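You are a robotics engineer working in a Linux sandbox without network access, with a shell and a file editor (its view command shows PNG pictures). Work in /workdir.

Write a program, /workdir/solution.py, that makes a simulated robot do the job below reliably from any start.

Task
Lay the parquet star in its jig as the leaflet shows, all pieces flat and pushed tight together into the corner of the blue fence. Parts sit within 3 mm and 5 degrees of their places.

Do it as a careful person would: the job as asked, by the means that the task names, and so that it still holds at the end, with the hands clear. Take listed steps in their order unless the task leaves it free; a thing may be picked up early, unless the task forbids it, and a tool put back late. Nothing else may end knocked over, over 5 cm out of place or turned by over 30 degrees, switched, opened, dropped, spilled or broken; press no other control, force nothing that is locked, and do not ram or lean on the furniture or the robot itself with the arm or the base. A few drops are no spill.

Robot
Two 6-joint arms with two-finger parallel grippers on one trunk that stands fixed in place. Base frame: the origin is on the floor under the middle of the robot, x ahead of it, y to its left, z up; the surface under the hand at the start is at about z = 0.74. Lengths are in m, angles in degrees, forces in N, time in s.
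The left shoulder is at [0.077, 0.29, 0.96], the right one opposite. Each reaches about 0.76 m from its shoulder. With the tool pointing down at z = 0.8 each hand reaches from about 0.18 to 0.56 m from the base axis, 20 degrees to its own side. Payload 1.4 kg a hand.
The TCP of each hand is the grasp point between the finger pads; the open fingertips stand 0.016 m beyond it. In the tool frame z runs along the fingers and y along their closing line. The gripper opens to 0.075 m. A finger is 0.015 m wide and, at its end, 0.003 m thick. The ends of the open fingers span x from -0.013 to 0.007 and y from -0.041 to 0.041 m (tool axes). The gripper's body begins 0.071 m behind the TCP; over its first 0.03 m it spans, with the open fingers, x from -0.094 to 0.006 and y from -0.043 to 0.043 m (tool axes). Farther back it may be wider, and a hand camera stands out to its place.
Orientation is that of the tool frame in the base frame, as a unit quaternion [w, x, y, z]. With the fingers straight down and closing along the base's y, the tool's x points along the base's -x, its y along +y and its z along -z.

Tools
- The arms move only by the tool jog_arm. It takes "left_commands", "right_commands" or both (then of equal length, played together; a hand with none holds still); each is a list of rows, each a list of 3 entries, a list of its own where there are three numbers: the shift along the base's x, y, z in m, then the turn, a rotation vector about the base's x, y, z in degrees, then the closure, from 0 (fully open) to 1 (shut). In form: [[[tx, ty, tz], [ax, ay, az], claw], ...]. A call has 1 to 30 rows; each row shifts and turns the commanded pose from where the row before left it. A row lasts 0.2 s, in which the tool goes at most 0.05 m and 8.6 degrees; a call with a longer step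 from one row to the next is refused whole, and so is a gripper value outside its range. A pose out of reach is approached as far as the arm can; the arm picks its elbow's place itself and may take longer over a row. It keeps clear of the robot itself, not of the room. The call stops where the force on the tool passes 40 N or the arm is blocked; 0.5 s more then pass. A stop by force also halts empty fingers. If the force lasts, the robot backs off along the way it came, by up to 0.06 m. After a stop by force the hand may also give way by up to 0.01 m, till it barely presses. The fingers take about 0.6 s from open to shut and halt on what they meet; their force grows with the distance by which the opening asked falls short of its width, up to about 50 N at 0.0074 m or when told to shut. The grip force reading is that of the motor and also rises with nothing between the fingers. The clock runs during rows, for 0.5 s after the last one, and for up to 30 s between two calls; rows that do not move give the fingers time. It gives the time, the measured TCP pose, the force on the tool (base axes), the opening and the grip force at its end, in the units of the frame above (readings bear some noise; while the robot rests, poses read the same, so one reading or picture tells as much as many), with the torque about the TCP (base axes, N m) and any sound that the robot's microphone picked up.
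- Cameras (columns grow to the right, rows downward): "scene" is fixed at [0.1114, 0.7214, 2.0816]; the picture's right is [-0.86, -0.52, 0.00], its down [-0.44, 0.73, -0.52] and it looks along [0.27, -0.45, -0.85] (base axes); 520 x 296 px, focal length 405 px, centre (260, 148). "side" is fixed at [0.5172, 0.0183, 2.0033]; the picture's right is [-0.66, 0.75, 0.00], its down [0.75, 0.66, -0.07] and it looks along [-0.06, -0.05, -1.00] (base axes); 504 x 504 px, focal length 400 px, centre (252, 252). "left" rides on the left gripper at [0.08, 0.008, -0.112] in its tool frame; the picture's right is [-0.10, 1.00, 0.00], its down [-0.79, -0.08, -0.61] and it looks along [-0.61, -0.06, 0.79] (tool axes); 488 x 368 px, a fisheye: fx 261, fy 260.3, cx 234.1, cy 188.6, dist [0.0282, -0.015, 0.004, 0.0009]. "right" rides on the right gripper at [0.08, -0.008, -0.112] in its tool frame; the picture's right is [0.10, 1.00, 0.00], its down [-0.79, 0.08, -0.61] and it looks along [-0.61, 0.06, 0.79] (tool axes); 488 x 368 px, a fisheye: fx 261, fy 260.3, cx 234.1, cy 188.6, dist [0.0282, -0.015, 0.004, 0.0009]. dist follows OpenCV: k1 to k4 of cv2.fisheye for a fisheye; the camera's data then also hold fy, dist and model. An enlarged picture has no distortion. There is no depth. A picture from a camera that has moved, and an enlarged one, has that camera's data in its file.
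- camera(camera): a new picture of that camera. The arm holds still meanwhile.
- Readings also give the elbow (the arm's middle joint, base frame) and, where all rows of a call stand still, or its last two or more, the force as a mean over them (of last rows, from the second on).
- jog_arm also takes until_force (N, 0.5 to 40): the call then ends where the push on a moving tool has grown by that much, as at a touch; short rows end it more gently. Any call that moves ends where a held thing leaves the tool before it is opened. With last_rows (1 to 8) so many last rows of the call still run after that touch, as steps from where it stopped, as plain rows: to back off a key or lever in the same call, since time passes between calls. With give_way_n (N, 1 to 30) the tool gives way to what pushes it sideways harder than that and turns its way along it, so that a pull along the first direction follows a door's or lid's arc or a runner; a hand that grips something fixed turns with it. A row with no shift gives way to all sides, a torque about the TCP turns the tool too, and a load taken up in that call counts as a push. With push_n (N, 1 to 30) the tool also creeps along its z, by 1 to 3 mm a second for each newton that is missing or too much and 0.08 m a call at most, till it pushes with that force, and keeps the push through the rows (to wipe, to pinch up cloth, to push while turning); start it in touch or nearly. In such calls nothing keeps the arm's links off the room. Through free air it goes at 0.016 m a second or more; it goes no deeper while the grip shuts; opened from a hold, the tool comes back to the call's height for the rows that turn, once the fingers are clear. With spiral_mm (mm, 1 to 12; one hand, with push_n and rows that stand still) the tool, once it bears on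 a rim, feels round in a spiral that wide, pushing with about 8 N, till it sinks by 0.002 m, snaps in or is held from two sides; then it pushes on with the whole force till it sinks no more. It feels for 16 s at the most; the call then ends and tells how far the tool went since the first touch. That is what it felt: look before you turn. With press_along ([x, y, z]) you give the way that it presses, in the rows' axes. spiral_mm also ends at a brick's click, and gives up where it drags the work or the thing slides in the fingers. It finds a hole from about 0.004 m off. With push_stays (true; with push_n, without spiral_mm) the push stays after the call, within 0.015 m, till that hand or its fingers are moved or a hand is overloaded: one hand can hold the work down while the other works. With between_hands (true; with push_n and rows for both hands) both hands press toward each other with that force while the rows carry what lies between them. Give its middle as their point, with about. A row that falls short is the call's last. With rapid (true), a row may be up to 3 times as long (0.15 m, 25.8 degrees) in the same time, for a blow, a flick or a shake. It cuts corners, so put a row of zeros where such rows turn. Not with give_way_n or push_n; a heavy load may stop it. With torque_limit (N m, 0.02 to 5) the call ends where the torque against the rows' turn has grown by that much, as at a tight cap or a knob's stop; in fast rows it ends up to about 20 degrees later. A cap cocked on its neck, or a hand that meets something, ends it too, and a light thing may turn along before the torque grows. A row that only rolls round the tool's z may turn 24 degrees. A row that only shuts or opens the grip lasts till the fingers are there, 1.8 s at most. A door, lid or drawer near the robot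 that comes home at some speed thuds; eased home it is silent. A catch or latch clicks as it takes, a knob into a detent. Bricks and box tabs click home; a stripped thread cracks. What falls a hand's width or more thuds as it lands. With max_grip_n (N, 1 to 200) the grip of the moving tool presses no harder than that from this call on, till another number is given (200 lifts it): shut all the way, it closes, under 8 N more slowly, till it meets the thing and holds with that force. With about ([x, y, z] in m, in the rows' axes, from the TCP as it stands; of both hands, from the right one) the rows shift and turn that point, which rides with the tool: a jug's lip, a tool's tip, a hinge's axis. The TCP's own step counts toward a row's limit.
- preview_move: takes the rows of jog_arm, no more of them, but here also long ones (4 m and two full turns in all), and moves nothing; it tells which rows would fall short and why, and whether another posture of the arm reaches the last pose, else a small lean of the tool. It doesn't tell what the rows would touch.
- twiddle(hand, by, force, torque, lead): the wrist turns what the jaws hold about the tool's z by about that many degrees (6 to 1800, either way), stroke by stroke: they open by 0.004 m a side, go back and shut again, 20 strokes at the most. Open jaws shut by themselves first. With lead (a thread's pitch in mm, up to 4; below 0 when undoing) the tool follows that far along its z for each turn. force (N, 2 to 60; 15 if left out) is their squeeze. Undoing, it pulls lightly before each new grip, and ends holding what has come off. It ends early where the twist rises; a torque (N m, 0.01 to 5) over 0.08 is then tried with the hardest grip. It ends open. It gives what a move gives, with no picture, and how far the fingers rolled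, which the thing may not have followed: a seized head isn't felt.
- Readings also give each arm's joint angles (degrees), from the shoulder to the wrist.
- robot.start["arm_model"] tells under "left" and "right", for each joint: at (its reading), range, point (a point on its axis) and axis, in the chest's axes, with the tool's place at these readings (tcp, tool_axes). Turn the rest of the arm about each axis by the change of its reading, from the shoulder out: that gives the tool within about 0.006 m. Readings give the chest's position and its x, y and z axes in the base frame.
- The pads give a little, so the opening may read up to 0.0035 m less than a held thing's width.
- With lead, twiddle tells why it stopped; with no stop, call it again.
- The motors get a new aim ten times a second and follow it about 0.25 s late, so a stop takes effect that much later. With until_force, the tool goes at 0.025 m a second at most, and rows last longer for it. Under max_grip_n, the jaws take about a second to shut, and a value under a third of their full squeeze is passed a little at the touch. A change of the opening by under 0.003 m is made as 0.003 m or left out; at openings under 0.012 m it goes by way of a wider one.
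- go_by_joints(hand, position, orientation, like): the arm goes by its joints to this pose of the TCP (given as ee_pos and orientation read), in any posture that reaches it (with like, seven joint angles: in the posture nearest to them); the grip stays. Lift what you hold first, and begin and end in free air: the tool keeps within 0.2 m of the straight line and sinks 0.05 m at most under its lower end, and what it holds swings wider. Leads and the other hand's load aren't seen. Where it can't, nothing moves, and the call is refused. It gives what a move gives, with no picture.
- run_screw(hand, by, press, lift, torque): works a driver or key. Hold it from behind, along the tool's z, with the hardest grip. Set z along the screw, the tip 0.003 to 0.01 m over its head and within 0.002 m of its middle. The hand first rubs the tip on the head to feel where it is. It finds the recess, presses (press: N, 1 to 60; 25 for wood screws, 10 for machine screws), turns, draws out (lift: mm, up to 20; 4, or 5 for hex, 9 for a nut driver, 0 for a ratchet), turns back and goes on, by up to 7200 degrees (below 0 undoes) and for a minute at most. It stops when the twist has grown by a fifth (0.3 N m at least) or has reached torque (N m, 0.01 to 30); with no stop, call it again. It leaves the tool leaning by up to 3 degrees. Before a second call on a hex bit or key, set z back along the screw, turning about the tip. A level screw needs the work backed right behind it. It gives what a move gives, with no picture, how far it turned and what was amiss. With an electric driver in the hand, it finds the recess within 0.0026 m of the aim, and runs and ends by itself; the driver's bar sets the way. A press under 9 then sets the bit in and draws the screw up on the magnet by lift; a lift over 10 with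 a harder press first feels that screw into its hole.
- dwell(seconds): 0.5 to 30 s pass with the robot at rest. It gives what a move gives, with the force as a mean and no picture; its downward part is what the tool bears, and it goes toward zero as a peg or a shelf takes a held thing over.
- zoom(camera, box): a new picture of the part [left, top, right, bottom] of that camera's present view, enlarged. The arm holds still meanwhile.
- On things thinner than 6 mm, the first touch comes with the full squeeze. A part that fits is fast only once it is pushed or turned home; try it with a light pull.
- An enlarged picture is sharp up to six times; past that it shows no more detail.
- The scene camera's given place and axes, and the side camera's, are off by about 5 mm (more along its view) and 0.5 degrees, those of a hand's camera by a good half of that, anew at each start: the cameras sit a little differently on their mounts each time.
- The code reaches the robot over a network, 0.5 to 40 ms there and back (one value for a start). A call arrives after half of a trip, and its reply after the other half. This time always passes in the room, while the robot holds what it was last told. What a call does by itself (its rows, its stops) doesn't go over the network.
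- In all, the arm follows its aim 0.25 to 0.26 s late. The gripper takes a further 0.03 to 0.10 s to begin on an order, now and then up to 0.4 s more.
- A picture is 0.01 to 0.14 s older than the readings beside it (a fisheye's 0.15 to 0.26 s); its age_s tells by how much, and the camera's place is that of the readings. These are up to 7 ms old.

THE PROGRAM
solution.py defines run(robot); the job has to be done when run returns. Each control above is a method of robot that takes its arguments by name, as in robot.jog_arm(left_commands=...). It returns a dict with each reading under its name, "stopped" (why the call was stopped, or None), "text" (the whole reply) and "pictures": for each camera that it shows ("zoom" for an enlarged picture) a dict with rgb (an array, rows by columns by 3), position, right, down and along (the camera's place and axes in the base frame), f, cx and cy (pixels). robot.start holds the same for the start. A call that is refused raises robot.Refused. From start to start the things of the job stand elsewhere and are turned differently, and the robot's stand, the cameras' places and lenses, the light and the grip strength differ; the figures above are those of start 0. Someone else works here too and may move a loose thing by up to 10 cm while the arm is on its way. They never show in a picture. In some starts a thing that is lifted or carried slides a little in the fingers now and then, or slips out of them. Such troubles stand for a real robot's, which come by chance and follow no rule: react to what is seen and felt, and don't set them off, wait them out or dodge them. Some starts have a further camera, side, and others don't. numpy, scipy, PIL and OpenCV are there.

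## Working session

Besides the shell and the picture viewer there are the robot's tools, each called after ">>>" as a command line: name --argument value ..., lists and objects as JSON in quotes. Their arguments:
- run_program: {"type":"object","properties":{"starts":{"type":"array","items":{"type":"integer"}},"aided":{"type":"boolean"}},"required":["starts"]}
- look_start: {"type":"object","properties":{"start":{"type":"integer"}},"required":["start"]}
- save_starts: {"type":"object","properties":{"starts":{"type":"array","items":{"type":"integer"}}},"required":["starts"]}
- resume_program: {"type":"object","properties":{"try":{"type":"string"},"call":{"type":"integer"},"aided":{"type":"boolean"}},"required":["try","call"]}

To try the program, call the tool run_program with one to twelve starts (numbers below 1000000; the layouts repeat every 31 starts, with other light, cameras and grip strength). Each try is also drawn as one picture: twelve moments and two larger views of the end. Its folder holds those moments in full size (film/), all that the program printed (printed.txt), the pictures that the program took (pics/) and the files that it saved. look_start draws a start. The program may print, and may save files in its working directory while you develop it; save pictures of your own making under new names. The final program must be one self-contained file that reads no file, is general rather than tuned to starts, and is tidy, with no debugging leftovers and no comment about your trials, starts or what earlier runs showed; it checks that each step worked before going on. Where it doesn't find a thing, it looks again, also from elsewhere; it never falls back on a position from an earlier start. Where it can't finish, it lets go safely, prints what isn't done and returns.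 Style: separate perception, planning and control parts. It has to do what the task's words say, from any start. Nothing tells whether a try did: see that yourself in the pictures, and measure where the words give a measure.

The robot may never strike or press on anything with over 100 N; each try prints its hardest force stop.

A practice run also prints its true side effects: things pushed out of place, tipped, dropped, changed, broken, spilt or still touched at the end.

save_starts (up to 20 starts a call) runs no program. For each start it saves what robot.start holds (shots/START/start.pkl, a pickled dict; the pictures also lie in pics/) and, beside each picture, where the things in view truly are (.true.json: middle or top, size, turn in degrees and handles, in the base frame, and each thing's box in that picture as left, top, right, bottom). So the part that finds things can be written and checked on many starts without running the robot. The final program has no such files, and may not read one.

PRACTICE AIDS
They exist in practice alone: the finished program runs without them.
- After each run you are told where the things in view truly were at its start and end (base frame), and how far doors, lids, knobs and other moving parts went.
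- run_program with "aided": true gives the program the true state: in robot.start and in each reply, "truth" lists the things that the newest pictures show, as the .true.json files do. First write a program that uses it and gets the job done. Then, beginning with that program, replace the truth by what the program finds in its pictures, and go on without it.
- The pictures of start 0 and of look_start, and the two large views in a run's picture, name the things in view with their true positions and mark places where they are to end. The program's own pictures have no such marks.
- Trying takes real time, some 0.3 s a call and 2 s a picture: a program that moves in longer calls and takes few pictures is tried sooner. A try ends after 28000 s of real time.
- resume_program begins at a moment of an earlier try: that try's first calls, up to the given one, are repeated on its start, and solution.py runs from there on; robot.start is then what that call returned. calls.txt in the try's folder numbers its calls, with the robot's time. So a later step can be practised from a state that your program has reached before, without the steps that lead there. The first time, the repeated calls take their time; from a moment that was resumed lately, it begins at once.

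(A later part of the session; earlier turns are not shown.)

```bash
cd /workdir; wc -l src/*.py; cat src/a_geometry.py src/b_robot.py
```

```text
   282 src/a_geometry.py
   152 src/b_robot.py
   269 src/c_vision.py
   615 src/d_world.py
   110 src/e_slide.py
   595 src/f_plan.py
   175 src/g_control.py
   354 src/h_job.py
  2552 total
"""Lays the parquet star in its jig.

The hand cameras find the jig and the twenty pieces and calibrate the arms on the way. Each piece
is then carried to just short of its place, in the leaflet's order, and pushed home with the
fingertips. Every step is looked at afterwards and repeated if it did not work.

Parts: geometry, the robot's shape, perception, planning, control, and the job itself.
"""
import itertools
import os
from collections import Counter
from dataclasses import dataclass

os.environ.setdefault("OPENBLAS_NUM_THREADS", "1")

import cv2
import numpy as np
from scipy import sparse

cv2.setNumThreads(1)

# ======================================================================================
# Geometry: frames, polygons, the pieces and the pattern
# ======================================================================================

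MM = 1e-3
DEG = np.pi / 180

TABLE = 0.74
BOARD = TABLE + 12 * MM
THICKNESS = 19 * MM
SIDE = 55 * MM
SLANT = SIDE / np.sqrt(2)
BORDER = 28 * MM
FIELD = 2 * SIDE + 2 * SLANT
PANEL = FIELD + 2 * BORDER
PLAY = 0.2 * MM
BOARD_REACH = 265 * MM
FENCE_WIDTH = 19 * MM
FENCE_HEIGHT = 10 * MM
BOARD_COLOUR = np.array([-0.38, 0.34, 0.7])


def turn(axis, angle):
    """Rotation matrices about a coordinate axis, for one angle or an array of them."""
    angle = np.asarray(angle, float)
    i, j = (axis + 1) % 3, (axis + 2) % 3
    out = np.zeros(angle.shape + (3, 3))
    out[..., axis, axis] = 1
    out[..., i, i] = out[..., j, j] = np.cos(angle)
    out[..., j, i] = np.sin(angle)
    out[..., i, j] = -out[..., j, i]
    return out


def frame(position=(0, 0, 0), rotation=np.eye(3)):
    position, rotation = np.asarray(position, float), np.asarray(rotation, float)
    out = np.zeros(np.broadcast_shapes(position.shape[:-1], rotation.shape[:-2]) + (4, 4))
    out[..., :3, :3], out[..., :3, 3], out[..., 3, 3] = rotation, position, 1
    return out


def inverse(frames):
    back = frames[..., :3, :3].swapaxes(-1, -2)
    return frame(-(back @ frames[..., :3, 3:])[..., 0], back)


def apply(frames, points):
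    return points @ frames[..., :3, :3].swapaxes(-1, -2) + frames[..., None, :3, 3]


def nudge(twist):
    """The frames that are shifted by the first three numbers and turned a little by the others."""
    return frame(twist[..., :3], turn(0, twist[..., 3]) @ turn(1, twist[..., 4]) @ turn(2, twist[..., 5]))


def rotation_vector(rotation):
    spin = (rotation - rotation.T)[[2, 0, 1], [1, 2, 0]] / 2
    sine = np.linalg.norm(spin)
    return spin * np.arctan2(sine, (np.trace(rotation) - 1) / 2) / max(sine, 1e-12)


def lying(pose, level):
    """The frame of something that lies at pose (x, y, yaw) on a surface at this level."""
    pose = np.asarray(pose, float)
    out = frame(rotation=turn(2, pose[..., 2]))
    out[..., :2, 3], out[..., 2, 3] = pose[..., :2], level
    return out


def flat_pose(frames):
    yaw = np.arctan2(frames[..., 1, 0], frames[..., 0, 0])
    return np.concatenate([frames[..., :2, 3], yaw[..., None]], -1)


def wrap(angle, period=2 * np.pi):
    return (angle + period / 2) % period - period / 2


def direction(angle):
    return np.stack([np.cos(angle), np.sin(angle)], -1)


def bearing(vector):
    return np.arctan2(vector[..., 1], vector[..., 0])


def length(vector):
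    return np.sqrt((vector * vector).sum(-1))


def cross(a, b):
    return a[..., 0] * b[..., 1] - a[..., 1] * b[..., 0]


def rotated(points, angle):
    cos, sin = np.cos(angle), np.sin(angle)
    x, y = points[..., 0], points[..., 1]
    return np.stack([cos * x - sin * y, sin * x + cos * y], -1)


def placed(points, pose):
    """Plane points of a thing's own frame, seen from the frame in which it lies at pose."""
    pose = np.asarray(pose, float)
    return rotated(points, pose[..., None, 2]) + pose[..., None, :2]


def compose(outer, inner):
    inner = np.asarray(inner, float)
    return np.concatenate([rotated(inner[..., :2], outer[2]) + outer[:2], inner[..., 2:] + outer[2]], -1)


def relative(outer, pose):
    pose = np.asarray(pose, float)
    return np.concatenate([rotated(pose[..., :2] - outer[:2], -outer[2]), pose[..., 2:] - outer[2]], -1)


def box(x0, x1, y0, y1):
    return np.array([(x0, y0), (x1, y0), (x1, y1), (x0, y1)], float)


def normals(polygon):
    """Outward normals of an anticlockwise polygon; side i runs from corner i to the next."""
    sides = np.roll(polygon, -1, -2) - polygon
    return sides[..., ::-1] * (1, -1) / length(sides)[..., None]


def outside(points, polygon):
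    """How far points lie outside a convex polygon's farthest side line; negative inside."""
    across = normals(polygon)
    return (points @ across.T - (across * polygon).sum(1)).max(-1)


def gap(a, b):
    """The widest gap between convex polygons along one of their normals; negative on overlap."""
    def one_way(p, q):
        across = normals(p)
        return ((q @ across.swapaxes(-1, -2)).min(-2) - (across * p).sum(-1)).max(-1)
    return np.maximum(one_way(a, b), one_way(b, a))


def least_gap(polygons, others, far=40 * MM):
    """For each quadrilateral its gap to the nearest of the others, up to `far`."""
    flat = polygons.reshape(-1, 4, 2)
    middles = flat.mean(1)
    sizes = length(flat - middles[:, None]).max(1)
    gaps = np.full(len(flat), far)
    for other in others:
        close = outside(middles, other) < gaps + sizes
        gaps[close] = np.minimum(gaps[close], gap(flat[close], other))
    return gaps.reshape(polygons.shape[:-2])


def inset(polygon, by):
    after = normals(polygon)
    before = np.roll(after, 1, 0)
    return polygon - by * (after + before) / (1 + (after * before).sum(1))[:, None]


def along(path, step):
    """Evenly spread points on a polyline, with their tangents and the lengths of their legs."""
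    points, tangents, legs = [], [], []
    for start, end in zip(path, path[1:]):
        leg = length(end - start)
        count = max(int(leg > MM), round(leg / step))
        points += list(start + np.outer((np.arange(count) + 0.5) / count, end - start))
        tangents += [(end - start) / leg] * count
        legs += [leg] * count
    return np.array(points), np.array(tangents), np.array(legs)


def closed(polygon):
    return np.vstack([polygon, polygon[:1]])


def raised(points, z):
    return np.concatenate([points, np.broadcast_to(z, points.shape[:-1])[..., None]], -1)


def prism_planes(polygon, low, high):
    """The six planes (normal, -offset) that bound a prism over a quadrilateral."""
    across = normals(polygon)
    walls = np.c_[across, np.zeros(4), -(across * polygon).sum(1)]
    return np.vstack([walls, (0, 0, 1, -high), (0, 0, -1, low)])


class Shape:
    """A rigid thing made of prisms. The last ones, all equally high, show its colour on top.

    A colour is (brightness, red against green, yellow against blue) in logarithms, with the
    table as zero.
    """

    def __init__(self, name, prisms, colour, period, step=4 * MM):
        self.name, self.colour, self.period = name, np.array(colour, np.float32), period
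        self.outline, _, self.height = prisms[-1]
        self.planes = np.array([prism_planes(*prism) for prism in prisms])
        self.radius = max(length(polygon).max() for polygon, _, _ in prisms)
        self.area = cross(self.outline, np.roll(self.outline, -1, 0)).sum() / 2
        edges = [along(raised(closed(polygon), z), step) for polygon, *heights in prisms for z in heights]
        self.edge_points, self.edge_tangents, legs = map(np.concatenate, zip(*edges))
        self.edge_weights = (2 + legs / (60 * MM)) * step / legs
        tops = [polygon for polygon, _, high in prisms if high == self.height]
        rims = [along(closed(polygon), 2 * step) for polygon in tops]
        self.rim, tangents, legs = map(np.concatenate, zip(*rims))
        self.rim_bearings, self.rim_weights = bearing(tangents) + np.pi / 2, 1 + 80 * MM / legs
        core = np.vstack([along(closed(inset(polygon, 4 * MM)), 3 * step)[0] for polygon in tops])
        self.core = core[np.min([outside(core, polygon) for polygon in tops], 0) < -3.9 * MM]


def piece_shape(name, corners, colour, period, step=4 * MM):
    return Shape(name, [(inset(np.array(corners), PLAY), 0, THICKNESS)], colour, period, step)


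LONG, SHORT = SIDE * direction(np.pi / 8)
RHOMB = [(LONG, 0), (0, SHORT), (-LONG, 0), (0, -SHORT)]
MAPLE = piece_shape("maple diamond", RHOMB, (0.0, 0.25, 0.52), np.pi)
WALNUT = piece_shape("walnut diamond", RHOMB, (-1.03, 0.59, 0.54), np.pi)
SQUARE = piece_shape("oak square", box(-SIDE / 2, SIDE / 2, -SIDE / 2, SIDE / 2), (-0.36, 0.6, 1.12), np.pi / 2)
APEX = 2 * SLANT / 3 - PLAY
TRIANGLE = piece_shape("cherry triangle", [(-SLANT, -SLANT / 3), (SLANT, -SLANT / 3), (PLAY, APEX), (-PLAY, APEX)],
                       (-0.76, 1.5, 1.09), 2 * np.pi)
STRIP = piece_shape("ash strip", [(-PANEL / 2, -BORDER / 2), (PANEL / 2, -BORDER / 2), (FIELD / 2, BORDER / 2),
                                  (-FIELD / 2, BORDER / 2)], (-0.52, 0.13, 0.13), 2 * np.pi, 6 * MM)
PIECE_SHAPES = (MAPLE, WALNUT, SQUARE, TRIANGLE, STRIP)
PIECES_PER_SHAPE = 4
HALF_TURN = np.array([0, 0, np.pi])

# The jig's frame has its origin in the fence's inner corner; the board lies toward -x and -y.
BOARD_OUTLINE = box(-BOARD_REACH, FENCE_WIDTH, -BOARD_REACH, FENCE_WIDTH)
FENCES = (box(0, FENCE_WIDTH, -BOARD_REACH, FENCE_WIDTH), box(-BOARD_REACH, 0, 0, FENCE_WIDTH))
JIG = Shape("jig", [(BOARD_OUTLINE, 0, BOARD - TABLE)]
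            + [(fence, BOARD - TABLE, BOARD - TABLE + FENCE_HEIGHT) for fence in FENCES],
            (-0.75, -0.8, -0.97), 2 * np.pi, 8 * MM)

# The leaflet leans away from the robot; its frame is at the middle of its lower edge.
LEAFLET_WIDTH, LEAFLET_HEIGHT, LEAFLET_SLOPE = 0.42, 0.297, 60 * DEG


class Slot:
    """A piece's place in the pattern, given by its bearing from the star's middle."""

    def __init__(self, shape, degrees, leeway=0.0):
        angle = degrees * DEG
        distance, yaw = {STRIP: ((FIELD + BORDER) / 2, angle + np.pi / 2),
                         TRIANGLE: (FIELD / 2 - SLANT / 3, angle + np.pi / 2),
                         SQUARE: ((FIELD - SIDE) / np.sqrt(2), 0)}.get(shape, (LONG, angle))
        self.shape, self.leeway = shape, leeway
        self.pose = np.r_[(distance * direction(angle) - PANEL / 2) * (1 - PLAY / BORDER), yaw]


# The leaflet's order. The left triangle is left a little out until the two diamonds after it are
# in, since the second of them slides in between it and the first.
SLOTS = [Slot(STRIP, 0), Slot(STRIP, 90),
         Slot(SQUARE, 45), Slot(TRIANGLE, 0), Slot(TRIANGLE, 90, leeway=12 * MM),
         Slot(MAPLE, 22.5), Slot(WALNUT, 67.5),
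         Slot(MAPLE, 112.5), Slot(WALNUT, -22.5),
         Slot(SQUARE, -45), Slot(SQUARE, 135),
         Slot(WALNUT, 157.5), Slot(MAPLE, -67.5),
         Slot(MAPLE, -157.5), Slot(WALNUT, -112.5),
         Slot(SQUARE, -135), Slot(TRIANGLE, -90), Slot(TRIANGLE, 180),
         Slot(STRIP, -90), Slot(STRIP, 180)]
from a_geometry import *

# ======================================================================================
# The robot's shape: arm kinematics and the gripper
# ======================================================================================

HANDS = {"left": 1, "right": -1}
SHOULDER_OFFSET, UPPER_ARM, FOREARM, WRIST = 0.02, 0.264, 0.2523, 0.0739
ELBOW_STRAIGHT = 13.76 * DEG
WRIST_TO_TCP = np.array([0.044, 0, 0.1663])
JOINT_LOW = np.array([-120, -80, 30, -83, 8, -112]) * DEG
JOINT_HIGH = np.array([120, 110, 168, 83, 172, 112]) * DEG

# The robot keeps two balls (x, y, z, radius) that ride on each hand off its trunk, a box.
HAND_BALLS = np.array([(-41, 0, -72, 151), (125, 0, -118, 67)]) * MM
TRUNK_CORNER = np.array([0.1, 0.387, 0.81])
TIGHTEST_FOLD = 152 * DEG

MAX_OPENING = 75 * MM
TIP = 16 * MM
# A finger's sections from the tip back: z, x of its back, x of its camera side, thickness.
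FINGER = np.array([(16, -6.5, 6, 2.3), (-11, -27, 6, 7.1), (-50, -58, 6, 24), (-70, -94, 6, 28)]) * MM
# The lines (x, y beyond the pad, z) along which the hand's camera sees a finger's outline.
FINGER_OUTLINE = [np.array(line) * MM for line in ([(5.5, 2.5, 14), (5.5, 7.1, -11), (5.5, 16, -32)],
                                                   [(-7.2, 0, 14), (-19.9, 0, -1), (-42.4, 0, -36)],
                                                   [(5.6, 0, 15), (5.6, 2, 15)])]
# Boxes (x0, x1, y0, y1, z0, z1) round the finger rail, the motor and the camera.
GRIPPER_BOXES = np.array([(-94, 8, -52, 52, -88, -53), (-76, -12, -32, 32, -170, -88),
                          (74, 102, -22, 22, -136, -108)]) * MM


def shoulder(hand):
    return np.array([0.06, 0.3 * HANDS[hand], 0.96])


def forward(hand, joints):
    """The tool frames for these joint angles."""
    side = HANDS[hand]
    swing, lift, elbow, bend, sway, roll = np.moveaxis(joints, -1, 0)
    forearm, pitch = lift + elbow - ELBOW_STRAIGHT, lift + elbow + bend
    out = SHOULDER_OFFSET + UPPER_ARM * np.sin(lift) + FOREARM * np.sin(forearm) + WRIST * np.sin(pitch)
    up = UPPER_ARM * np.cos(lift) + FOREARM * np.cos(forearm) + WRIST * np.cos(pitch)
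    wrist = shoulder(hand) + np.stack([out * np.cos(swing), -side * out * np.sin(swing), up], -1)
    rotation = turn(2, -side * swing) @ turn(1, pitch) @ turn(0, side * (np.pi / 2 - sway)) @ turn(2, -side * roll)
    return frame(wrist + rotation @ WRIST_TO_TCP, rotation)


def backward(hand, tools):
    """The joint angles for these tool frames, elbow up. Out of reach, the elbow is straight."""
    side = HANDS[hand]
    wrist = tools[..., :3, 3] - tools[..., :3, :3] @ WRIST_TO_TCP - shoulder(hand)
    azimuth = bearing(wrist)
    local = turn(2, -azimuth) @ tools[..., :3, :3]
    pitch = np.arctan2(local[..., 0, 2], local[..., 2, 2]) % (2 * np.pi)
    local = turn(1, -pitch) @ local
    sway = np.arctan2(-local[..., 1, 2], local[..., 2, 2])
    roll = np.arctan2(-local[..., 0, 1], local[..., 0, 0])
    out = length(wrist[..., :2]) - SHOULDER_OFFSET - WRIST * np.sin(pitch)
    up = wrist[..., 2] - WRIST * np.cos(pitch)
    fold = np.arccos(np.clip((out**2 + up**2 - UPPER_ARM**2 - FOREARM**2) / (2 * UPPER_ARM * FOREARM), -1, 1))
    lift = np.arctan2(out, up) - np.arctan2(FOREARM * np.sin(fold), UPPER_ARM + FOREARM * np.cos(fold))
    elbow = fold + ELBOW_STRAIGHT
    return np.stack([-side * azimuth, lift, elbow, pitch - lift - elbow, np.pi / 2 - side * sway, -side * roll], -1)


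def joint_room(joints):
    """The angle left to the nearest joint limit; negative if out of reach."""
    return np.minimum(joints - JOINT_LOW, JOINT_HIGH - joints).min(-1)


def arm_room(hand, joints):
    """Like joint_room, but the hand also has to stay off the trunk and its own shoulder."""
    balls = abs(apply(forward(hand, joints), HAND_BALLS[:, :3]))
    off_trunk = (length(np.maximum(balls - TRUNK_CORNER, 0)) - HAND_BALLS[:, 3]).min(-1)
    return np.min([joint_room(joints), off_trunk / FOREARM, TIGHTEST_FOLD + joints[..., 1] - joints[..., 2]], 0)


def within_limits(joints):
    """The nearest joint angles in range; an arm that is too straight is drawn in along itself."""
    fold = np.maximum(JOINT_LOW[2] - joints[..., 2:3], 0)
    return np.clip(joints + fold * (0, -0.5, 1, -0.5, 0, 0), JOINT_LOW, JOINT_HIGH)


def posture(tip, heading, tilt=0.0, roll=0.0):
    """The fingertips are at tip and point down but for a tilt toward heading. At no roll the
    camera looks along the heading and the fingers close across it."""
    return np.stack(np.broadcast_arrays(*np.moveaxis(np.asarray(tip, float), -1, 0), heading, tilt, roll), -1)


def tool_frame(postures):
    rotation = turn(2, postures[..., 3]) @ turn(1, np.pi - postures[..., 4]) @ turn(2, postures[..., 5])
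    return frame(postures[..., :3] - TIP * rotation[..., 2], rotation)


def upright_posture(tool):
    """A tool frame's posture, with no roll wherever the fingers close nearly level."""
    pointing = tool[:3, 2]
    heading = bearing(tool[:3, 1]) - np.pi / 2 if abs(tool[2, 1]) < 0.15 else bearing(pointing)
    tilt = np.arctan2(pointing[:2] @ direction(heading), -pointing[2])
    rest = (turn(2, heading) @ turn(1, np.pi - tilt)).T @ tool[:3, :3]
    return posture(fingertips(tool), heading, tilt, bearing(rest[:, 0]))


def fingertips(tools):
    return tools[..., :3, 3] + TIP * tools[..., :3, 2]


def read_tool(reading, hand):
    w, *axis = reading[hand + "_orientation"]
    size = max(np.linalg.norm(axis), 1e-12)
    return frame(reading[hand + "_ee_pos"], cv2.Rodrigues(np.array(axis) / size * 2 * np.arctan2(size, w))[0])


def finger_corners(opening):
    """The corners of the fingers' sections in the tool frame, as (finger, section, corner, xyz)."""
    corners = np.array([[(back, 0, z), (front, 0, z), (front, thick, z), (back, FINGER[0, 3], z)]
                        for z, back, front, thick in FINGER])
    corners = corners + np.multiply.outer(opening, (0, 0.5, 0))[..., None, None, :]
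    return np.stack([corners, corners * (1, -1, 1)], -4)


def finger_prints(postures, openings, level):
    """Quadrilaterals round what the fingers have below a level, and whether they have any."""
    tools = tool_frame(postures)[..., None, None, :, :]
    tips, roots = np.moveaxis(apply(tools, finger_corners(openings)[..., :2, :, :]), -3, 0)
    share = np.clip((level - tips[..., 2:]) / np.maximum(roots[..., 2:] - tips[..., 2:], MM), 0, 1.6)
    points = np.concatenate([tips, tips + share * (roots - tips)], -2)
    ways = direction(postures[..., 3, None, None] + np.array([45, 135, 225, 315]) * DEG)
    extent = ways @ points[..., :2].swapaxes(-1, -2) - (points[..., None, :, 2] > level + 1e-6)
    corners = np.take_along_axis(points[..., :2], extent.argmax(-1)[..., None], -2)
    return corners + 0.1 * MM * ways, tips[..., 2].min(-1) < level


def box_points(x0, x1, y0, y1, z0, z1):
    sides = [np.linspace(a, b, 2 + int((b - a) / 0.025)) for a, b in ((x0, x1), (y0, y1), (z0, z1))]
    return np.array([p for p in itertools.product(*sides) if p[0] == x1 or p[1] in (y0, y1) or p[2] == z1])


BODY_POINTS = np.vstack([box_points(*part) for part in GRIPPER_BOXES])
HULL_POINTS = np.vstack([list(itertools.product(*part.reshape(3, 2))) for part in GRIPPER_BOXES]
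                        + [finger_corners(MAX_OPENING)[:, 0].reshape(-1, 3)])


def gripper_planes(opening, margin=2 * MM):
    """Six planes round each part of the gripper that hides things from its camera."""
    parts = [prism_planes(box(-0.1, 0.012, -0.075, 0.075), -0.2, -0.062)]
    for side, (near, far) in itertools.product((1, -1), zip(FINGER[:2], FINGER[[1, 3]])):
        slope = (far - near) / (far[0] - near[0])
        back, outer = near[1] - slope[1] * near[0], near[3] - slope[3] * near[0]
        parts.append([(0, 0, 1, -near[0]), (0, 0, -1, far[0]), (1, 0, 0, -near[2]), (0, -side, 0, opening / 2),
                      (-1, 0, slope[1], back), (0, side, -slope[3], -outer - opening / 2)])
    return np.array(parts, float) - (0, 0, 0, margin)
```

```bash
cd /workdir; cat src/d_world.py
```

```text
from c_vision import *

# ======================================================================================
# Perception: the estimate of where the arms and the things truly are
# ======================================================================================

# Per arm: joint offsets and gains, sag under load, the tool's length, camera mount, shoulder
# mount, passing joint errors, and the noise of one picture's pose.
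OFFSETS, GAINS, SAG, STRETCH, MOUNT, BASE, PASSING, JITTER = (
    slice(a, b) for a, b in itertools.pairwise((0, 6, 12, 15, 16, 22, 28, 34, 40)))
ARM_SPREAD = np.r_[[2 * DEG] * 6, [0.01] * 6, 0.02, 0.02, 0.06, 5 * MM, [3 * MM] * 3, [0.3 * DEG] * 3,
                   [8 * MM] * 3, [0.3 * DEG] * 3, [0.15 * DEG] * 3, [0.3 * DEG] * 3, [0.5 * MM] * 3, [0.1 * DEG] * 3]
USUAL_JOINTS = np.array([0, 20, 90, 60, 90, 0]) * DEG
UNSURE = np.array([10 * MM, 10 * MM, 10 * DEG])
TABLE_AREA = np.array([(0.12, -0.76), (0.92, 0.76)])
CLEAR_SCORE, SURE_SCORE, FAIR_SCORE = 0.8, 0.62, 0.45
LEAST_ELEVATION = 24 * DEG


def joint_errors(joints, parameters):
    """By how much the joints truly stand beyond their readings."""
    _, lift, elbow, bend, _, _ = np.moveaxis(joints, -1, 0)
    levers = np.sin(np.stack([lift, lift + elbow - ELBOW_STRAIGHT, lift + elbow + bend], -1)) * (0.85, 0.5, 0.16)
    errors = parameters[..., OFFSETS] + parameters[..., PASSING] + parameters[..., GAINS] * (joints - USUAL_JOINTS)
    errors[..., 1:4] += parameters[..., SAG] * np.cumsum(levers[..., ::-1], -1)[..., ::-1]
    return errors


def mountings(hand, parameters):
    """The errors of an arm's frames at its two ends."""
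    return (frame(shoulder(hand)) @ nudge(parameters[..., BASE]) @ frame(-shoulder(hand)),
            frame(parameters[..., STRETCH] * (0, 0, 1)))


def true_tool(hand, joints, parameters):
    base, end = mountings(hand, parameters)
    return base @ forward(hand, joints + joint_errors(joints, parameters)) @ end


def camera_on_hand(view, mount, opening):
    """The error of a hand camera's mount and its covariance, from the fingers' outline."""
    lines = [along((line + (0, opening / 2, 0)) * (1, side, 1), 2 * MM) for line in FINGER_OUTLINE for side in (1, -1)]
    points, tangents, legs = map(np.concatenate, zip(*lines))
    edges = Edges(points, tangents, np.where(legs < 3 * MM, 3.0, 0.4), np.zeros(len(legs), int))

    def model(state):
        return inverse(mount @ nudge(state))[..., None, :, :]

    shifts = [np.r_[x, y, 0, 0, 0, 0] * MM for x in range(-8, 9) for y in range(-8, 9)]
    start = max(shifts, key=lambda shift: edges.support(view, model(shift)) @ edges.weights)
    return fit_edges(view, edges, model, np.zeros(6), np.diag(ARM_SPREAD[MOUNT] ** 2), (4, 3, 2), start)


class Thing:
    """The jig or a piece. Its pose is part of the world's state."""

    def __init__(self, world, shape):
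        self.world, self.shape = world, shape
        self.index = len(world.state) + np.arange(3)
        self.level = TABLE
        self.present = True
        self.in_hand = False
        self.score = 0.0
        self.sightings = 0
        self.misses = 0.0
        self.searches = 0
        self.seen_at = -1

    def sighted(self, score):
        self.score, self.seen_at, self.misses, self.searches = score, self.world.pictures, 0.0, 0
        self.sightings += 1

    @property
    def pose(self):
        return self.world.state[self.index]

    @property
    def frame(self):
        return lying(self.pose, self.level)

    @property
    def outline(self):
        return placed(self.shape.outline, self.pose)

    @property
    def top(self):
        return raised(self.outline, self.level + THICKNESS)


@dataclass
class Load:
    """A piece in a hand, with its frame in that of the tool and the posture at which it was taken."""
    piece: Thing
    grasp: np.ndarray
    origin: np.ndarray
    score: float = 0.0

    @property
    def corners(self):
        return apply(self.grasp, raised(self.piece.shape.outline, 0))


class Leaflet:
    """The leaflet behind the jig, which the hands must not touch. It shows as a bright plate."""

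    def __init__(self):
        self.places = np.array(list(itertools.product(np.arange(70, 141, 7) * MM, np.arange(-200, 1, 7) * MM,
                                                      np.arange(-12, 13, 2.4) * DEG)))
        self.evidence = -1e-3 * length(self.places - self.places.mean(0))
        rim, tangents, _ = along(np.array([(-1, 0.4), (-1, 0), (1, 0), (1, 0.4)]) * (LEAFLET_WIDTH / 2, LEAFLET_HEIGHT), 0.022)
        inward = tangents[:, ::-1] * (-5 * MM, 5 * MM)
        across, up = np.vstack([rim + inward, rim - inward]).T
        self.probes = np.c_[up * np.cos(LEAFLET_SLOPE), across, 5 * MM + up * np.sin(LEAFLET_SLOPE)]

    def watch(self, view, jig):
        local = apply(inverse(view.camera) @ lying(compose(jig.pose, self.places), TABLE), self.probes)
        seen = view.shows(local.reshape(-1, 3)).reshape(len(local), 2, -1).all(1)
        inner, outer = view.sample(view.pixels(local))[..., 0].reshape(len(local), 2, -1).swapaxes(0, 1)
        self.evidence += (np.tanh((inner - np.maximum(outer, -0.1)) / 0.25) * seen).sum(1)

    def outline(self, jig):
        pose = compose(jig.pose, self.places[self.evidence.argmax()])
        return placed(box(-10 * MM, 0.2, -LEAFLET_WIDTH / 2 - 4 * MM, LEAFLET_WIDTH / 2 + 4 * MM), pose)

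    def planes(self, jig):
        outline = self.outline(jig)
        face = np.r_[normals(outline)[3] * np.sin(LEAFLET_SLOPE), np.cos(LEAFLET_SLOPE)]
        return np.vstack([prism_planes(outline, 0, TABLE + LEAFLET_HEIGHT), np.r_[face, -face @ raised(outline[0], TABLE + 5 * MM)]])


class World:
    """One Kalman filter over both arms' errors and the poses of all things found so far."""

    def __init__(self, start):
        self.state = np.zeros(2 * len(ARM_SPREAD))
        self.covariance = np.diag(np.tile(ARM_SPREAD, 2) ** 2)
        self.arms = dict(zip(HANDS, np.arange(len(self.state)).reshape(2, -1)))
        self.mounts, self.last_joints, self.white, self.spots = {}, {}, {}, []
        self.jig, self.leaflet, self.pieces, self.pictures = None, Leaflet(), [], 0
        self.rng, self.surprised, self.mishaps = np.random.default_rng(0), False, []
        for hand in HANDS:
            tool = read_tool(start, hand)
            self.mounts[hand] = inverse(tool) @ View(start["pictures"][hand]).reported
            self.last_joints[hand] = backward(hand, tool)

    # ---- the arms

    def tool(self, hand, reading):
        """Where the tool truly is when it reads as this frame."""
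        return true_tool(hand, backward(hand, reading), self.state[self.arms[hand]])

    def joints_for(self, hand, tools):
        """The joint readings at which the tool truly is at these frames."""
        parameters = self.state[self.arms[hand]]
        base, end = mountings(hand, parameters)
        wanted = backward(hand, inverse(base) @ tools @ inverse(end))
        return wanted - joint_errors(wanted - joint_errors(wanted, parameters), parameters)

    def camera(self, hand, joints, parameters):
        return (true_tool(hand, joints, parameters) @ self.mounts[hand]
                @ nudge(parameters[..., MOUNT] + parameters[..., JITTER]))

    def calibrate_mount(self, hand, view, opening):
        self.restart(self.arms[hand][MOUNT], *camera_on_hand(view, self.mounts[hand], opening))

    def restart(self, index, mean, covariance):
        self.state[index] = mean
        self.covariance[index], self.covariance[:, index] = 0, 0
        self.covariance[np.ix_(index, index)] = covariance

    def arm_moved(self, hand, joints):
        """Lets the passing errors of the last picture fade with the way that the arm has gone."""
        index = self.arms[hand][PASSING]
        kept = 0.9 * np.exp(-np.linalg.norm(joints - self.last_joints[hand]) / 0.6)
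        self.state[index] *= kept
        self.covariance[index] *= kept
        self.covariance[:, index] *= kept
        self.covariance[index, index] += (1 - kept**2) * ARM_SPREAD[PASSING] ** 2
        self.restart(self.arms[hand][JITTER], 0, np.diag(ARM_SPREAD[JITTER] ** 2))
        self.last_joints[hand] = joints

    # ---- the things

    @property
    def things(self):
        return [thing for thing in [self.jig, *self.pieces] if thing and thing.present]

    @property
    def work_area(self):
        """A polygon that lies on the table for certain, as it spans what has been seen lying there."""
        return cv2.convexHull(np.float32(self.spots))[:, 0].astype(float)

    def note_area(self):
        self.spots += [corner for piece in self.pieces if piece.present for corner in piece.outline]
        self.spots += list(placed(BOARD_OUTLINE, self.jig.pose))

    def level_at(self, point):
        return BOARD if self.jig and outside(point, placed(BOARD_OUTLINE, self.jig.pose)) < 0 else TABLE

    def prisms(self, but=None):
        """The outlines and heights of all that lies about; a lost piece counts till it has been sought."""
        return ([(placed(BOARD_OUTLINE, self.jig.pose), BOARD)]
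                + [(placed(fence, self.jig.pose), BOARD + FENCE_HEIGHT) for fence in FENCES]
                + [(piece.outline, piece.level + THICKNESS) for piece in self.pieces
                   if piece is not but and (piece.present or (self.is_missing(piece) and not piece.searches))])

    def ground(self, points, but):
        return np.max([np.where(outside(points, outline) < 0, top, TABLE) for outline, top in self.prisms(but)], 0)

    def count(self, shape):
        return sum(piece.shape is shape and (piece.present or piece.in_hand) for piece in self.pieces)

    def is_missing(self, piece):
        """Whether a piece that was known for sure has gone, with no other found in its stead."""
        return not (piece.present or piece.in_hand) and piece.sightings > 1 and self.count(piece.shape) < PIECES_PER_SHAPE

    def can_lie(self, piece):
        """Whether the jig leaves room for a piece where it seems to be."""
        parts = [BOARD_OUTLINE] if piece.level == TABLE else FENCES
        return (self.level_at(piece.pose[:2]) == piece.level
                and least_gap(piece.outline, [placed(part, self.jig.pose) for part in parts]) > -8 * MM)

    def add(self, shape):
        thing = Thing(self, shape)
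        self.state, self.covariance = np.pad(self.state, (0, 3)), np.pad(self.covariance, (0, 3))
        if shape is JIG:
            self.jig = thing
        else:
            self.pieces.append(thing)
        return thing

    def put(self, thing, pose, spread=UNSURE):
        """Notes that a thing now lies about here."""
        self.restart(thing.index, pose, np.diag(spread**2))
        thing.level = TABLE if thing is self.jig else self.level_at(pose[:2])
        thing.present, thing.in_hand = True, False

    def loosen(self, thing, spread):
        self.covariance[thing.index, thing.index] += spread**2

    def find_held(self, view, shape, grasp):
        """Where in the tool's frame a view shows the piece that was gripped at `grasp`, and how well.

        A top that is seen edge-on would borrow the support of other edges, so that counts less.
        """
        def model(state):
            return (inverse(view.mount) @ nudge(state) @ grasp)[..., None, :, :]

        def merit(states):
            frames = model(states)[:, 0]
            eye_heights = inverse(frames)[:, 2, 3] - shape.height
            return edges.rate(view, frames) * np.clip(0.4 + eye_heights / (30 * MM), 0, 1)

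        edges = Edges.visible(view, [shape], model(np.zeros(6)))
        if len(edges.points) < 10:
            return grasp, 0.0
        spread = np.array([5 * MM, 0.7 * MM, 5 * MM, 1 * DEG, 6 * DEG, 1 * DEG])
        tries = np.array([(x, 0, z, 0, swing, 0) for x, z in itertools.product(np.arange(-2, 2.1, 0.4), repeat=2)
                          for swing in (-1, 0, 1)])
        start = spread * tries[np.argmax(merit(spread * tries) - 0.03 * length(tries))]
        state, _ = fit_edges(view, edges, model, np.zeros(6), np.diag(spread**2), (5, 4, 3), start)
        return nudge(state) @ grasp, merit(state[None])[0]

    def solids(self, view, but=None):
        return [thing.shape.planes @ inverse(thing.frame) @ view.camera for thing in self.things if thing is not but]

    def appraise(self, view, thing):
        return appraise(view, thing.shape, inverse(view.camera) @ thing.frame, self.solids(view, but=thing))

    # ---- taking in a picture

    def observe(self, hand, view, reading, opening, load=None):
        """Updates the arm's errors, its load and the things in view from one picture of its camera."""
        joints = backward(hand, reading)
        self.arm_moved(hand, joints)
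        self.pictures += 1
        parameters = self.state[self.arms[hand]]
        view.camera = self.camera(hand, joints, parameters)
        view.mount = self.mounts[hand] @ nudge(parameters[MOUNT])
        view.blockers = gripper_planes(opening) @ view.mount
        if load:
            grasp, load.score = self.find_held(view, load.piece.shape, load.grasp)
            load.grasp = grasp if load.score > FAIR_SCORE else load.grasp
            planes = (load.piece.shape.planes - (0, 0, 0, 3 * MM)) @ inverse(load.grasp) @ view.mount
            view.blockers = np.concatenate([view.blockers, planes])
        self.balance_colours(hand, view)
        if self.jig is None and not self.discover_jig(hand, view):
            return
        self.judge(hand, view, self.register(hand, view, joints))
        self.drop_doubles()
        if not load:
            self.discover_pieces(hand, view)

    def register(self, hand, view, joints):
        """Fits the estimate to a view and gives the share in view and the score of each thing.

        Where the camera's place is vague or the fit poor, it is tried from several guesses.
        """
        mean, covariance, fleeting = self.state, self.covariance, self.arms[hand][np.r_[PASSING, JITTER]]
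        things = self.nearby(view)
        vague = min((self.doubt(hand, thing)[:2].max() for thing in things), default=0) > 9 * MM
        fits = []
        for attempt in range(20 if vague else 5):
            self.covariance = covariance.copy()
            self.covariance[fleeting, fleeting] *= 25 if attempt and not vague else 1
            if attempt:
                self.state = self.rng.multivariate_normal(mean, self.covariance, method="eigh")
            if attempt > 9:
                self.state = max(fits, key=lambda fit: fit[0])[1] + 0.4 * (self.state - mean)
            view.camera = self.camera(hand, joints, self.state[self.arms[hand]])
            matches, self.state = self.match(hand, view, things), mean
            self.align(hand, view, joints, matches, (9, 7, 5, 4, 3, 2) if vague else (5, 4, 3, 2))
            verdicts = {thing: self.appraise(view, thing) for thing in things}
            weights = [share * (3 if thing is self.jig else 1) + 1e-6 for thing, (share, _) in verdicts.items()]
            quality = np.average([score for _, score in verdicts.values()], weights=weights) if things else 1
< truncated lines 316-377 >
...ce[np.ix_(thing.index, thing.index)] = own

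    def nearby(self, view):
        """The things that are near enough to a view's camera, and in its picture, to be measured."""
        cores = {thing: view.local(apply(thing.frame, raised(thing.shape.core, thing.shape.height))) for thing in self.things}
        return [thing for thing, core in cores.items() if length(core).min() < 0.48 and view.shows(core).mean() > 0.25]

    def match(self, hand, view, things):
        """For each of these things, the pose near the expected one at which it shows."""
        matches = {}
        for thing in things:
            spread = self.doubt(hand, thing)
            pose = self.search(view, thing.shape, thing.pose, thing.level, min(4 * MM + 3 * spread[:2].max(), 0.08),
                               min(2 * DEG + 2.5 * spread[2], 30 * DEG))
            if pose is not None:
                matches[thing] = pose
        return matches

    def align(self, hand, view, joints, matches, reaches):
        """The Kalman update, from the edges of the matched things."""
        if not matches:
            return
        arm, things = self.arms[hand], list(matches)
        index = np.concatenate([arm] + [thing.index for thing in things])
        levels, shapes = [thing.level for thing in things], [thing.shape for thing in things]

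        def model(state):
            poses = state[..., len(arm):].reshape(state.shape[:-1] + (-1, 3))
            return inverse(self.camera(hand, joints, state[..., :len(arm)]))[..., None, :, :] @ lying(poses, levels)

        mean, covariance = self.state[index], self.covariance[np.ix_(index, index)]
        guide = inverse(view.camera) @ lying(list(matches.values()), levels)
        edges = Edges.visible(view, shapes, guide)
        rough, _ = fit_edges(view, edges, model, mean, covariance, (60, 30, 12), guide=guide)
        state, narrowed = fit_edges(view, Edges.visible(view, shapes, model(rough)), model, mean, covariance, reaches, rough)
        gain = np.linalg.solve(covariance, self.covariance[index]).T
        self.state = self.state + gain @ (state - mean)
        self.covariance = self.covariance - gain @ (covariance - narrowed) @ gain.T
        self.covariance = (self.covariance + self.covariance.T) / 2
        view.camera = self.camera(hand, joints, self.state[arm])

    def judge(self, hand, view, verdicts):
        """Notes which things the view bears out, follows those that have shifted, drops those gone."""
        for thing, (share, score) in verdicts.items():
            ends_unsure = thing.shape is STRIP and thing.level == TABLE
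            if thing is not self.jig and share > 0.5 and (ends_unsure or score < max(SURE_SCORE, thing.score - 0.15)):
                score = self.follow(hand, view, thing, score)
            if thing is not self.jig and not self.can_lie(thing):
                thing.present = False
            elif share > 0.3 and score > FAIR_SCORE:
                thing.sighted(score)
            elif share > 0.6 and thing is not self.jig:
                sight = view.camera[:3, 3] - thing.frame[:3, 3]
                plain_view = length(sight) < 0.36 and sight[2] > 0.72 * length(sight)
                doubtful = thing.sightings < 2
                thing.misses += (1 if plain_view else 0.4 * doubtful) * (1 if score < 0.3 or doubtful else 0.5)
                thing.present = thing.misses < 1

    def drop_doubles(self):
        """Where two pieces seem to lie in one place, there is only the one that was known first or shows better."""
        for older, newer in itertools.combinations(self.pieces, 2):
            if older.present and newer.present and length(older.pose[:2] - newer.pose[:2]) < 0.1 and gap(older.outline, newer.outline) < -18 * MM:
                if older.shape is newer.shape and older.seen_at >= newer.seen_at:
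                    newer.present = False
                elif older.seen_at == newer.seen_at == self.pictures:
                    min(older, newer, key=lambda piece: piece.score).present = False

    def follow(self, hand, view, piece, score):
        """Moves a piece to a pose close by that fits the view clearly better; gives its score."""
        pose = self.search(view, piece.shape, piece.pose, piece.level, 16 * MM, 20 * DEG)
        if pose is not None:
            solids = self.solids(view, but=piece)
            fit = fit_piece if piece.level == TABLE or piece.sightings < 5 else refine_pose
            pose = fit(view, piece.shape, pose, piece.level, solids)
            share, better = appraise(view, piece.shape, inverse(view.camera) @ lying(pose, piece.level), solids)
            if share > 0.4 and better > max(score + 0.08, FAIR_SCORE + 0.05):
                self.put_by(hand, piece, pose, UNSURE / 4)
                return better
        return score

    def discover_pieces(self, hand, view):
        """Searches the part of the view that no known thing explains for pieces."""
        eye, board = view.camera[:2, 3], placed(BOARD_OUTLINE, self.jig.pose)
        low, high = np.maximum(eye - 0.36, TABLE_AREA[0]), np.minimum(eye + 0.36, TABLE_AREA[1])
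        for level in (TABLE, BOARD):
            if level == BOARD:
                low, high = np.maximum(low, board.min(0) - 0.04), np.minimum(high, board.max(0) + 0.04)
            if (high - low).min() < 0.06:
                continue
            plan = PlanView(view, low, high, level + THICKNESS)
            free = (outside(plan.grid, board) < 0) == (level == BOARD)
            sight = view.camera[:3, 3] - raised(plan.grid, level + THICKNESS)
            free &= length(sight) < np.minimum(0.45, sight[..., 2] / np.sin(LEAST_ELEVATION))
            for piece in self.pieces:
                if piece.present:
                    free &= outside(plan.grid, piece.outline) > 2 * MM
            for shape in PIECE_SHAPES:
                self.discover(hand, view, plan, free, shape, level)

    def taken(self, level):
        """The outlines within which no further piece can lie at this level."""
        fixed = [BOARD_OUTLINE] if level == TABLE else FENCES
        return [placed(part, self.jig.pose) for part in fixed] + [piece.outline for piece in self.pieces if piece.present]

    def discover(self, hand, view, plan, free, shape, level):
        places = plan.likely_places(shape, free)
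        if not places.any():
            return
        yaws, taken = np.arange(0, shape.period, min(6 * DEG, 6 * MM / shape.radius)), self.taken(level)
        candidates = []
        for pose in itertools.islice(plan.best_poses(
                shape, places, yaws, lambda poses: least_gap(placed(shape.outline, poses), taken) < -12 * MM), 8):
            pose = fit_piece(view, shape, pose, level, self.solids(view))
            share, score = appraise(view, shape, inverse(view.camera) @ lying(pose, level), self.solids(view))
            if share > 0.7 and score > SURE_SCORE and (level == BOARD or self.on_table(view, shape, pose)):
                candidates.append((score, pose))
        for score, pose in sorted(candidates, key=lambda candidate: -candidate[0]):
            if least_gap(placed(shape.outline, pose), self.taken(level)) > -7 * MM and self.may_turn_up(shape, pose):
                piece = self.identify(shape, pose)
                self.put_by(hand, piece, pose, UNSURE / 3)
                piece.sighted(score)

    def may_turn_up(self, shape, pose):
        """Whether a piece of this shape is missing, or may have been moved to pose from close by."""
        kin = [piece for piece in self.pieces if piece.shape is shape and piece.present and piece.sightings > 1]
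        return len(kin) < PIECES_PER_SHAPE or any(
            piece.level == TABLE and piece.seen_at < self.pictures and length(piece.pose[:2] - pose[:2]) < 0.13 for piece in kin)

    def on_table(self, view, shape, pose):
        """Whether a pose is in the work area, or the ground that shows round it is mostly the table's."""
        if self.spots and outside(pose[:2], self.work_area) < 0:
            return True
        ring = view.local(raised(placed(along(closed(inset(shape.outline, -12 * MM)), 8 * MM)[0], pose), TABLE))
        ring = ring[view.shows(ring, self.solids(view) + [shape.planes @ inverse(lying(pose, TABLE)) @ view.camera])]
        if len(ring) < 8:
            return True
        colours = view.sample(view.pixels(ring))
        return np.mean((colours[:, 0] > -0.55) & (length(colours[:, 1:]) < 0.35)) > 0.62

    def identify(self, shape, pose):
        """The piece that has turned up at pose: the nearest that was lost or is unsure, or else a new one."""
        def astray(piece):
            spread = np.sqrt(self.covariance[piece.index[:2], piece.index[:2]].max())
            return not piece.present or (piece.seen_at < self.pictures and length(piece.pose[:2] - pose[:2]) < 4.5 * spread)

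        kin = [piece for piece in self.pieces if piece.shape is shape and not piece.in_hand and astray(piece)]
        return min(kin, key=lambda piece: length(piece.pose[:2] - pose[:2])) if kin else self.add(shape)


# ======================================================================================
# Perception: pieces that stand, lean or lie on others
# ======================================================================================

STRAY_STEPS = np.array([7, 6, 5, 4, 3, 2.2, 1.6, 1.2]) * MM
LEAST_STRAY_RATE = 0.8


class StraySearch:
    """Looks for a piece, turned any way, in several views at once."""

    def __init__(self, world, views, piece, centre, reach):
        self.world, self.piece, self.centre, self.reach = world, piece, centre, reach
        margin = reach + piece.shape.radius + 0.04
        self.plans = [PlanView(view, centre - margin, centre + margin, BOARD + THICKNESS / 2) for view in views]
        self.evidence = [self.unexplained(plan) for plan in self.plans]
        self.ground = cv2.erode(world.ground(self.plans[0].grid, piece), np.ones((3, 3))).ravel()
        self.middle = np.array([0, 0, THICKNESS / 2])
        self.points = piece.shape.edge_points[::2] - self.middle
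        self.tangents, self.weights = piece.shape.edge_tangents[::2], piece.shape.edge_weights[::2]
        self.faces = piece.shape.planes[0] @ frame(self.middle)
        self.on_face = abs(self.points @ self.faces[:, :3].T + self.faces[:, 3]) < 0.01 * MM
        self.skin = np.vstack([raised(piece.shape.core, z) for z in (-6 * MM, 6 * MM)])

    def unexplained(self, plan):
        """How much each pixel looks like the piece and unlike what is known to be there."""
        board = plan.silhouette(placed(BOARD_OUTLINE, self.world.jig.pose), BOARD, BOARD)
        expected = likeness(plan.colours, np.zeros(3), SHADE) * ~board
        for other in self.world.pieces:
            if other.present and other is not self.piece:
                covered = plan.silhouette(other.outline, other.level, other.level + THICKNESS)
                expected[covered] = np.maximum(expected[covered], likeness(plan.colours[covered], other.shape.colour, SHADE))
                board &= ~covered
        expected[board] = likeness(plan.colours[board], BOARD_COLOUR, SHADE)
        return (likeness(plan.colours, self.piece.shape.colour, SHADE) * (1 - 0.7 * expected) * plan.seen).astype(np.float32)

    def under(self, frames):
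        """The piece's edge points at these frames of its middle, and the heights of the ground there."""
        points = apply(frames, self.points)
        return points, self.ground[self.plans[0].index(points[..., :2])]

    def settle(self, frames):
        points, ground = self.under(frames)
        frames[:, 2, 3] += (ground - points[..., 2]).max(1)
        return frames

    def rate(self, frames):
        """How well the views bear out the piece's edges and colour at each frame."""
        points, ahead, skin = (apply(frames, part) for part in (self.points, self.points + MM * self.tangents, self.skin))
        edges, colour, shown = np.zeros((3, len(frames)))
        for plan, evidence in zip(self.plans, self.evidence):
            here = plan.shadow(points)
            run, at, inner = plan.shadow(ahead) - here, plan.index(here), plan.index(plan.shadow(skin))
            facing = np.float32(inverse(frames) @ np.r_[plan.eye, 1] @ self.faces.T > 0) @ self.on_face.T
            weights = np.interp(facing, (0, 1, 2), (0, 1, 0.4)) * self.weights
            match = -(plan.grain[at] * direction(2 * bearing(run))).sum(-1)
            edges += (match * weights).sum(1) / weights.sum(1)
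            colour += evidence.ravel()[inner].mean(1)
            shown += plan.seen.ravel()[inner].mean(1)
        astray = np.maximum(length(frames[:, :2, 3] - self.centre) - self.reach, 0) / 0.05
        return (edges + colour) / np.maximum(shown + 0.1, 0.6 * len(self.plans)) - astray

    def guesses(self, count):
        """Random frames, most of them where the views agree on the piece's colour."""
        rng, grid = self.world.rng, self.plans[0].grid.reshape(-1, 2)
        above = raised(grid, self.ground + 15 * MM)
        places = [plan.index(plan.shadow(above)) for plan in self.plans]
        colour = sum(cv2.GaussianBlur(evidence, (0, 0), 3).ravel()[at] for evidence, at in zip(self.evidence, places))
        odds = (colour / (0.5 + sum(plan.seen.ravel()[at] for plan, at in zip(self.plans, places)))) ** 6 + 1e-12
        odds *= (length(grid - self.centre) < self.reach) * (outside(grid, self.world.leaflet.outline(self.world.jig)) > 0)
        yaw, spin = rng.uniform(0, 2 * np.pi, (2, count))
        spin = rng.normal(0, 3 * DEG, count) + np.pi * (spin > np.pi) if self.piece.shape is STRIP else spin
        lean = np.clip(rng.uniform(-15, 110, count), 0, 90) * DEG
        return frame(above[rng.choice(len(odds), count, p=odds / odds.sum())], turn(2, yaw) @ turn(0, lean) @ turn(2, spin))

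    def best(self):
        """The piece's likeliest frame, its rate, and whether it lies flat on the table or the board."""
        frames = self.settle(self.guesses(5000))
        rates, levers = self.rate(frames), np.hypot(*np.roll(abs(self.points).max(0)[[[1, 2, 0], [2, 0, 1]]], 0))
        for count, step in zip(2 ** np.arange(len(STRAY_STEPS), 0, -1), STRAY_STEPS):
            leaders = frames[np.argsort(-rates)[:count], None]
            jiggles = step * self.world.rng.normal(0, 1, (count, 2048 // count, 6)) * self.world.rng.random((count, 2048 // count, 1))
            jiggles[:, 0] = 0
            tries = self.settle((leaders @ nudge(jiggles / np.r_[1, 1, 1, levers])).reshape(-1, 4, 4))
            rates = self.rate(tries).reshape(count, -1)
            frames, rates = tries.reshape(count, -1, 4, 4)[np.arange(count), rates.argmax(1)], rates.max(1)
        at = frames[rates.argmax()]
        ground = self.under(at)[1]
        flat = at[2, 2] > np.cos(25 * DEG) and ground.max() == self.world.level_at(at[:2, 3])
        return at @ frame(-self.middle), rates.max(), flat
```

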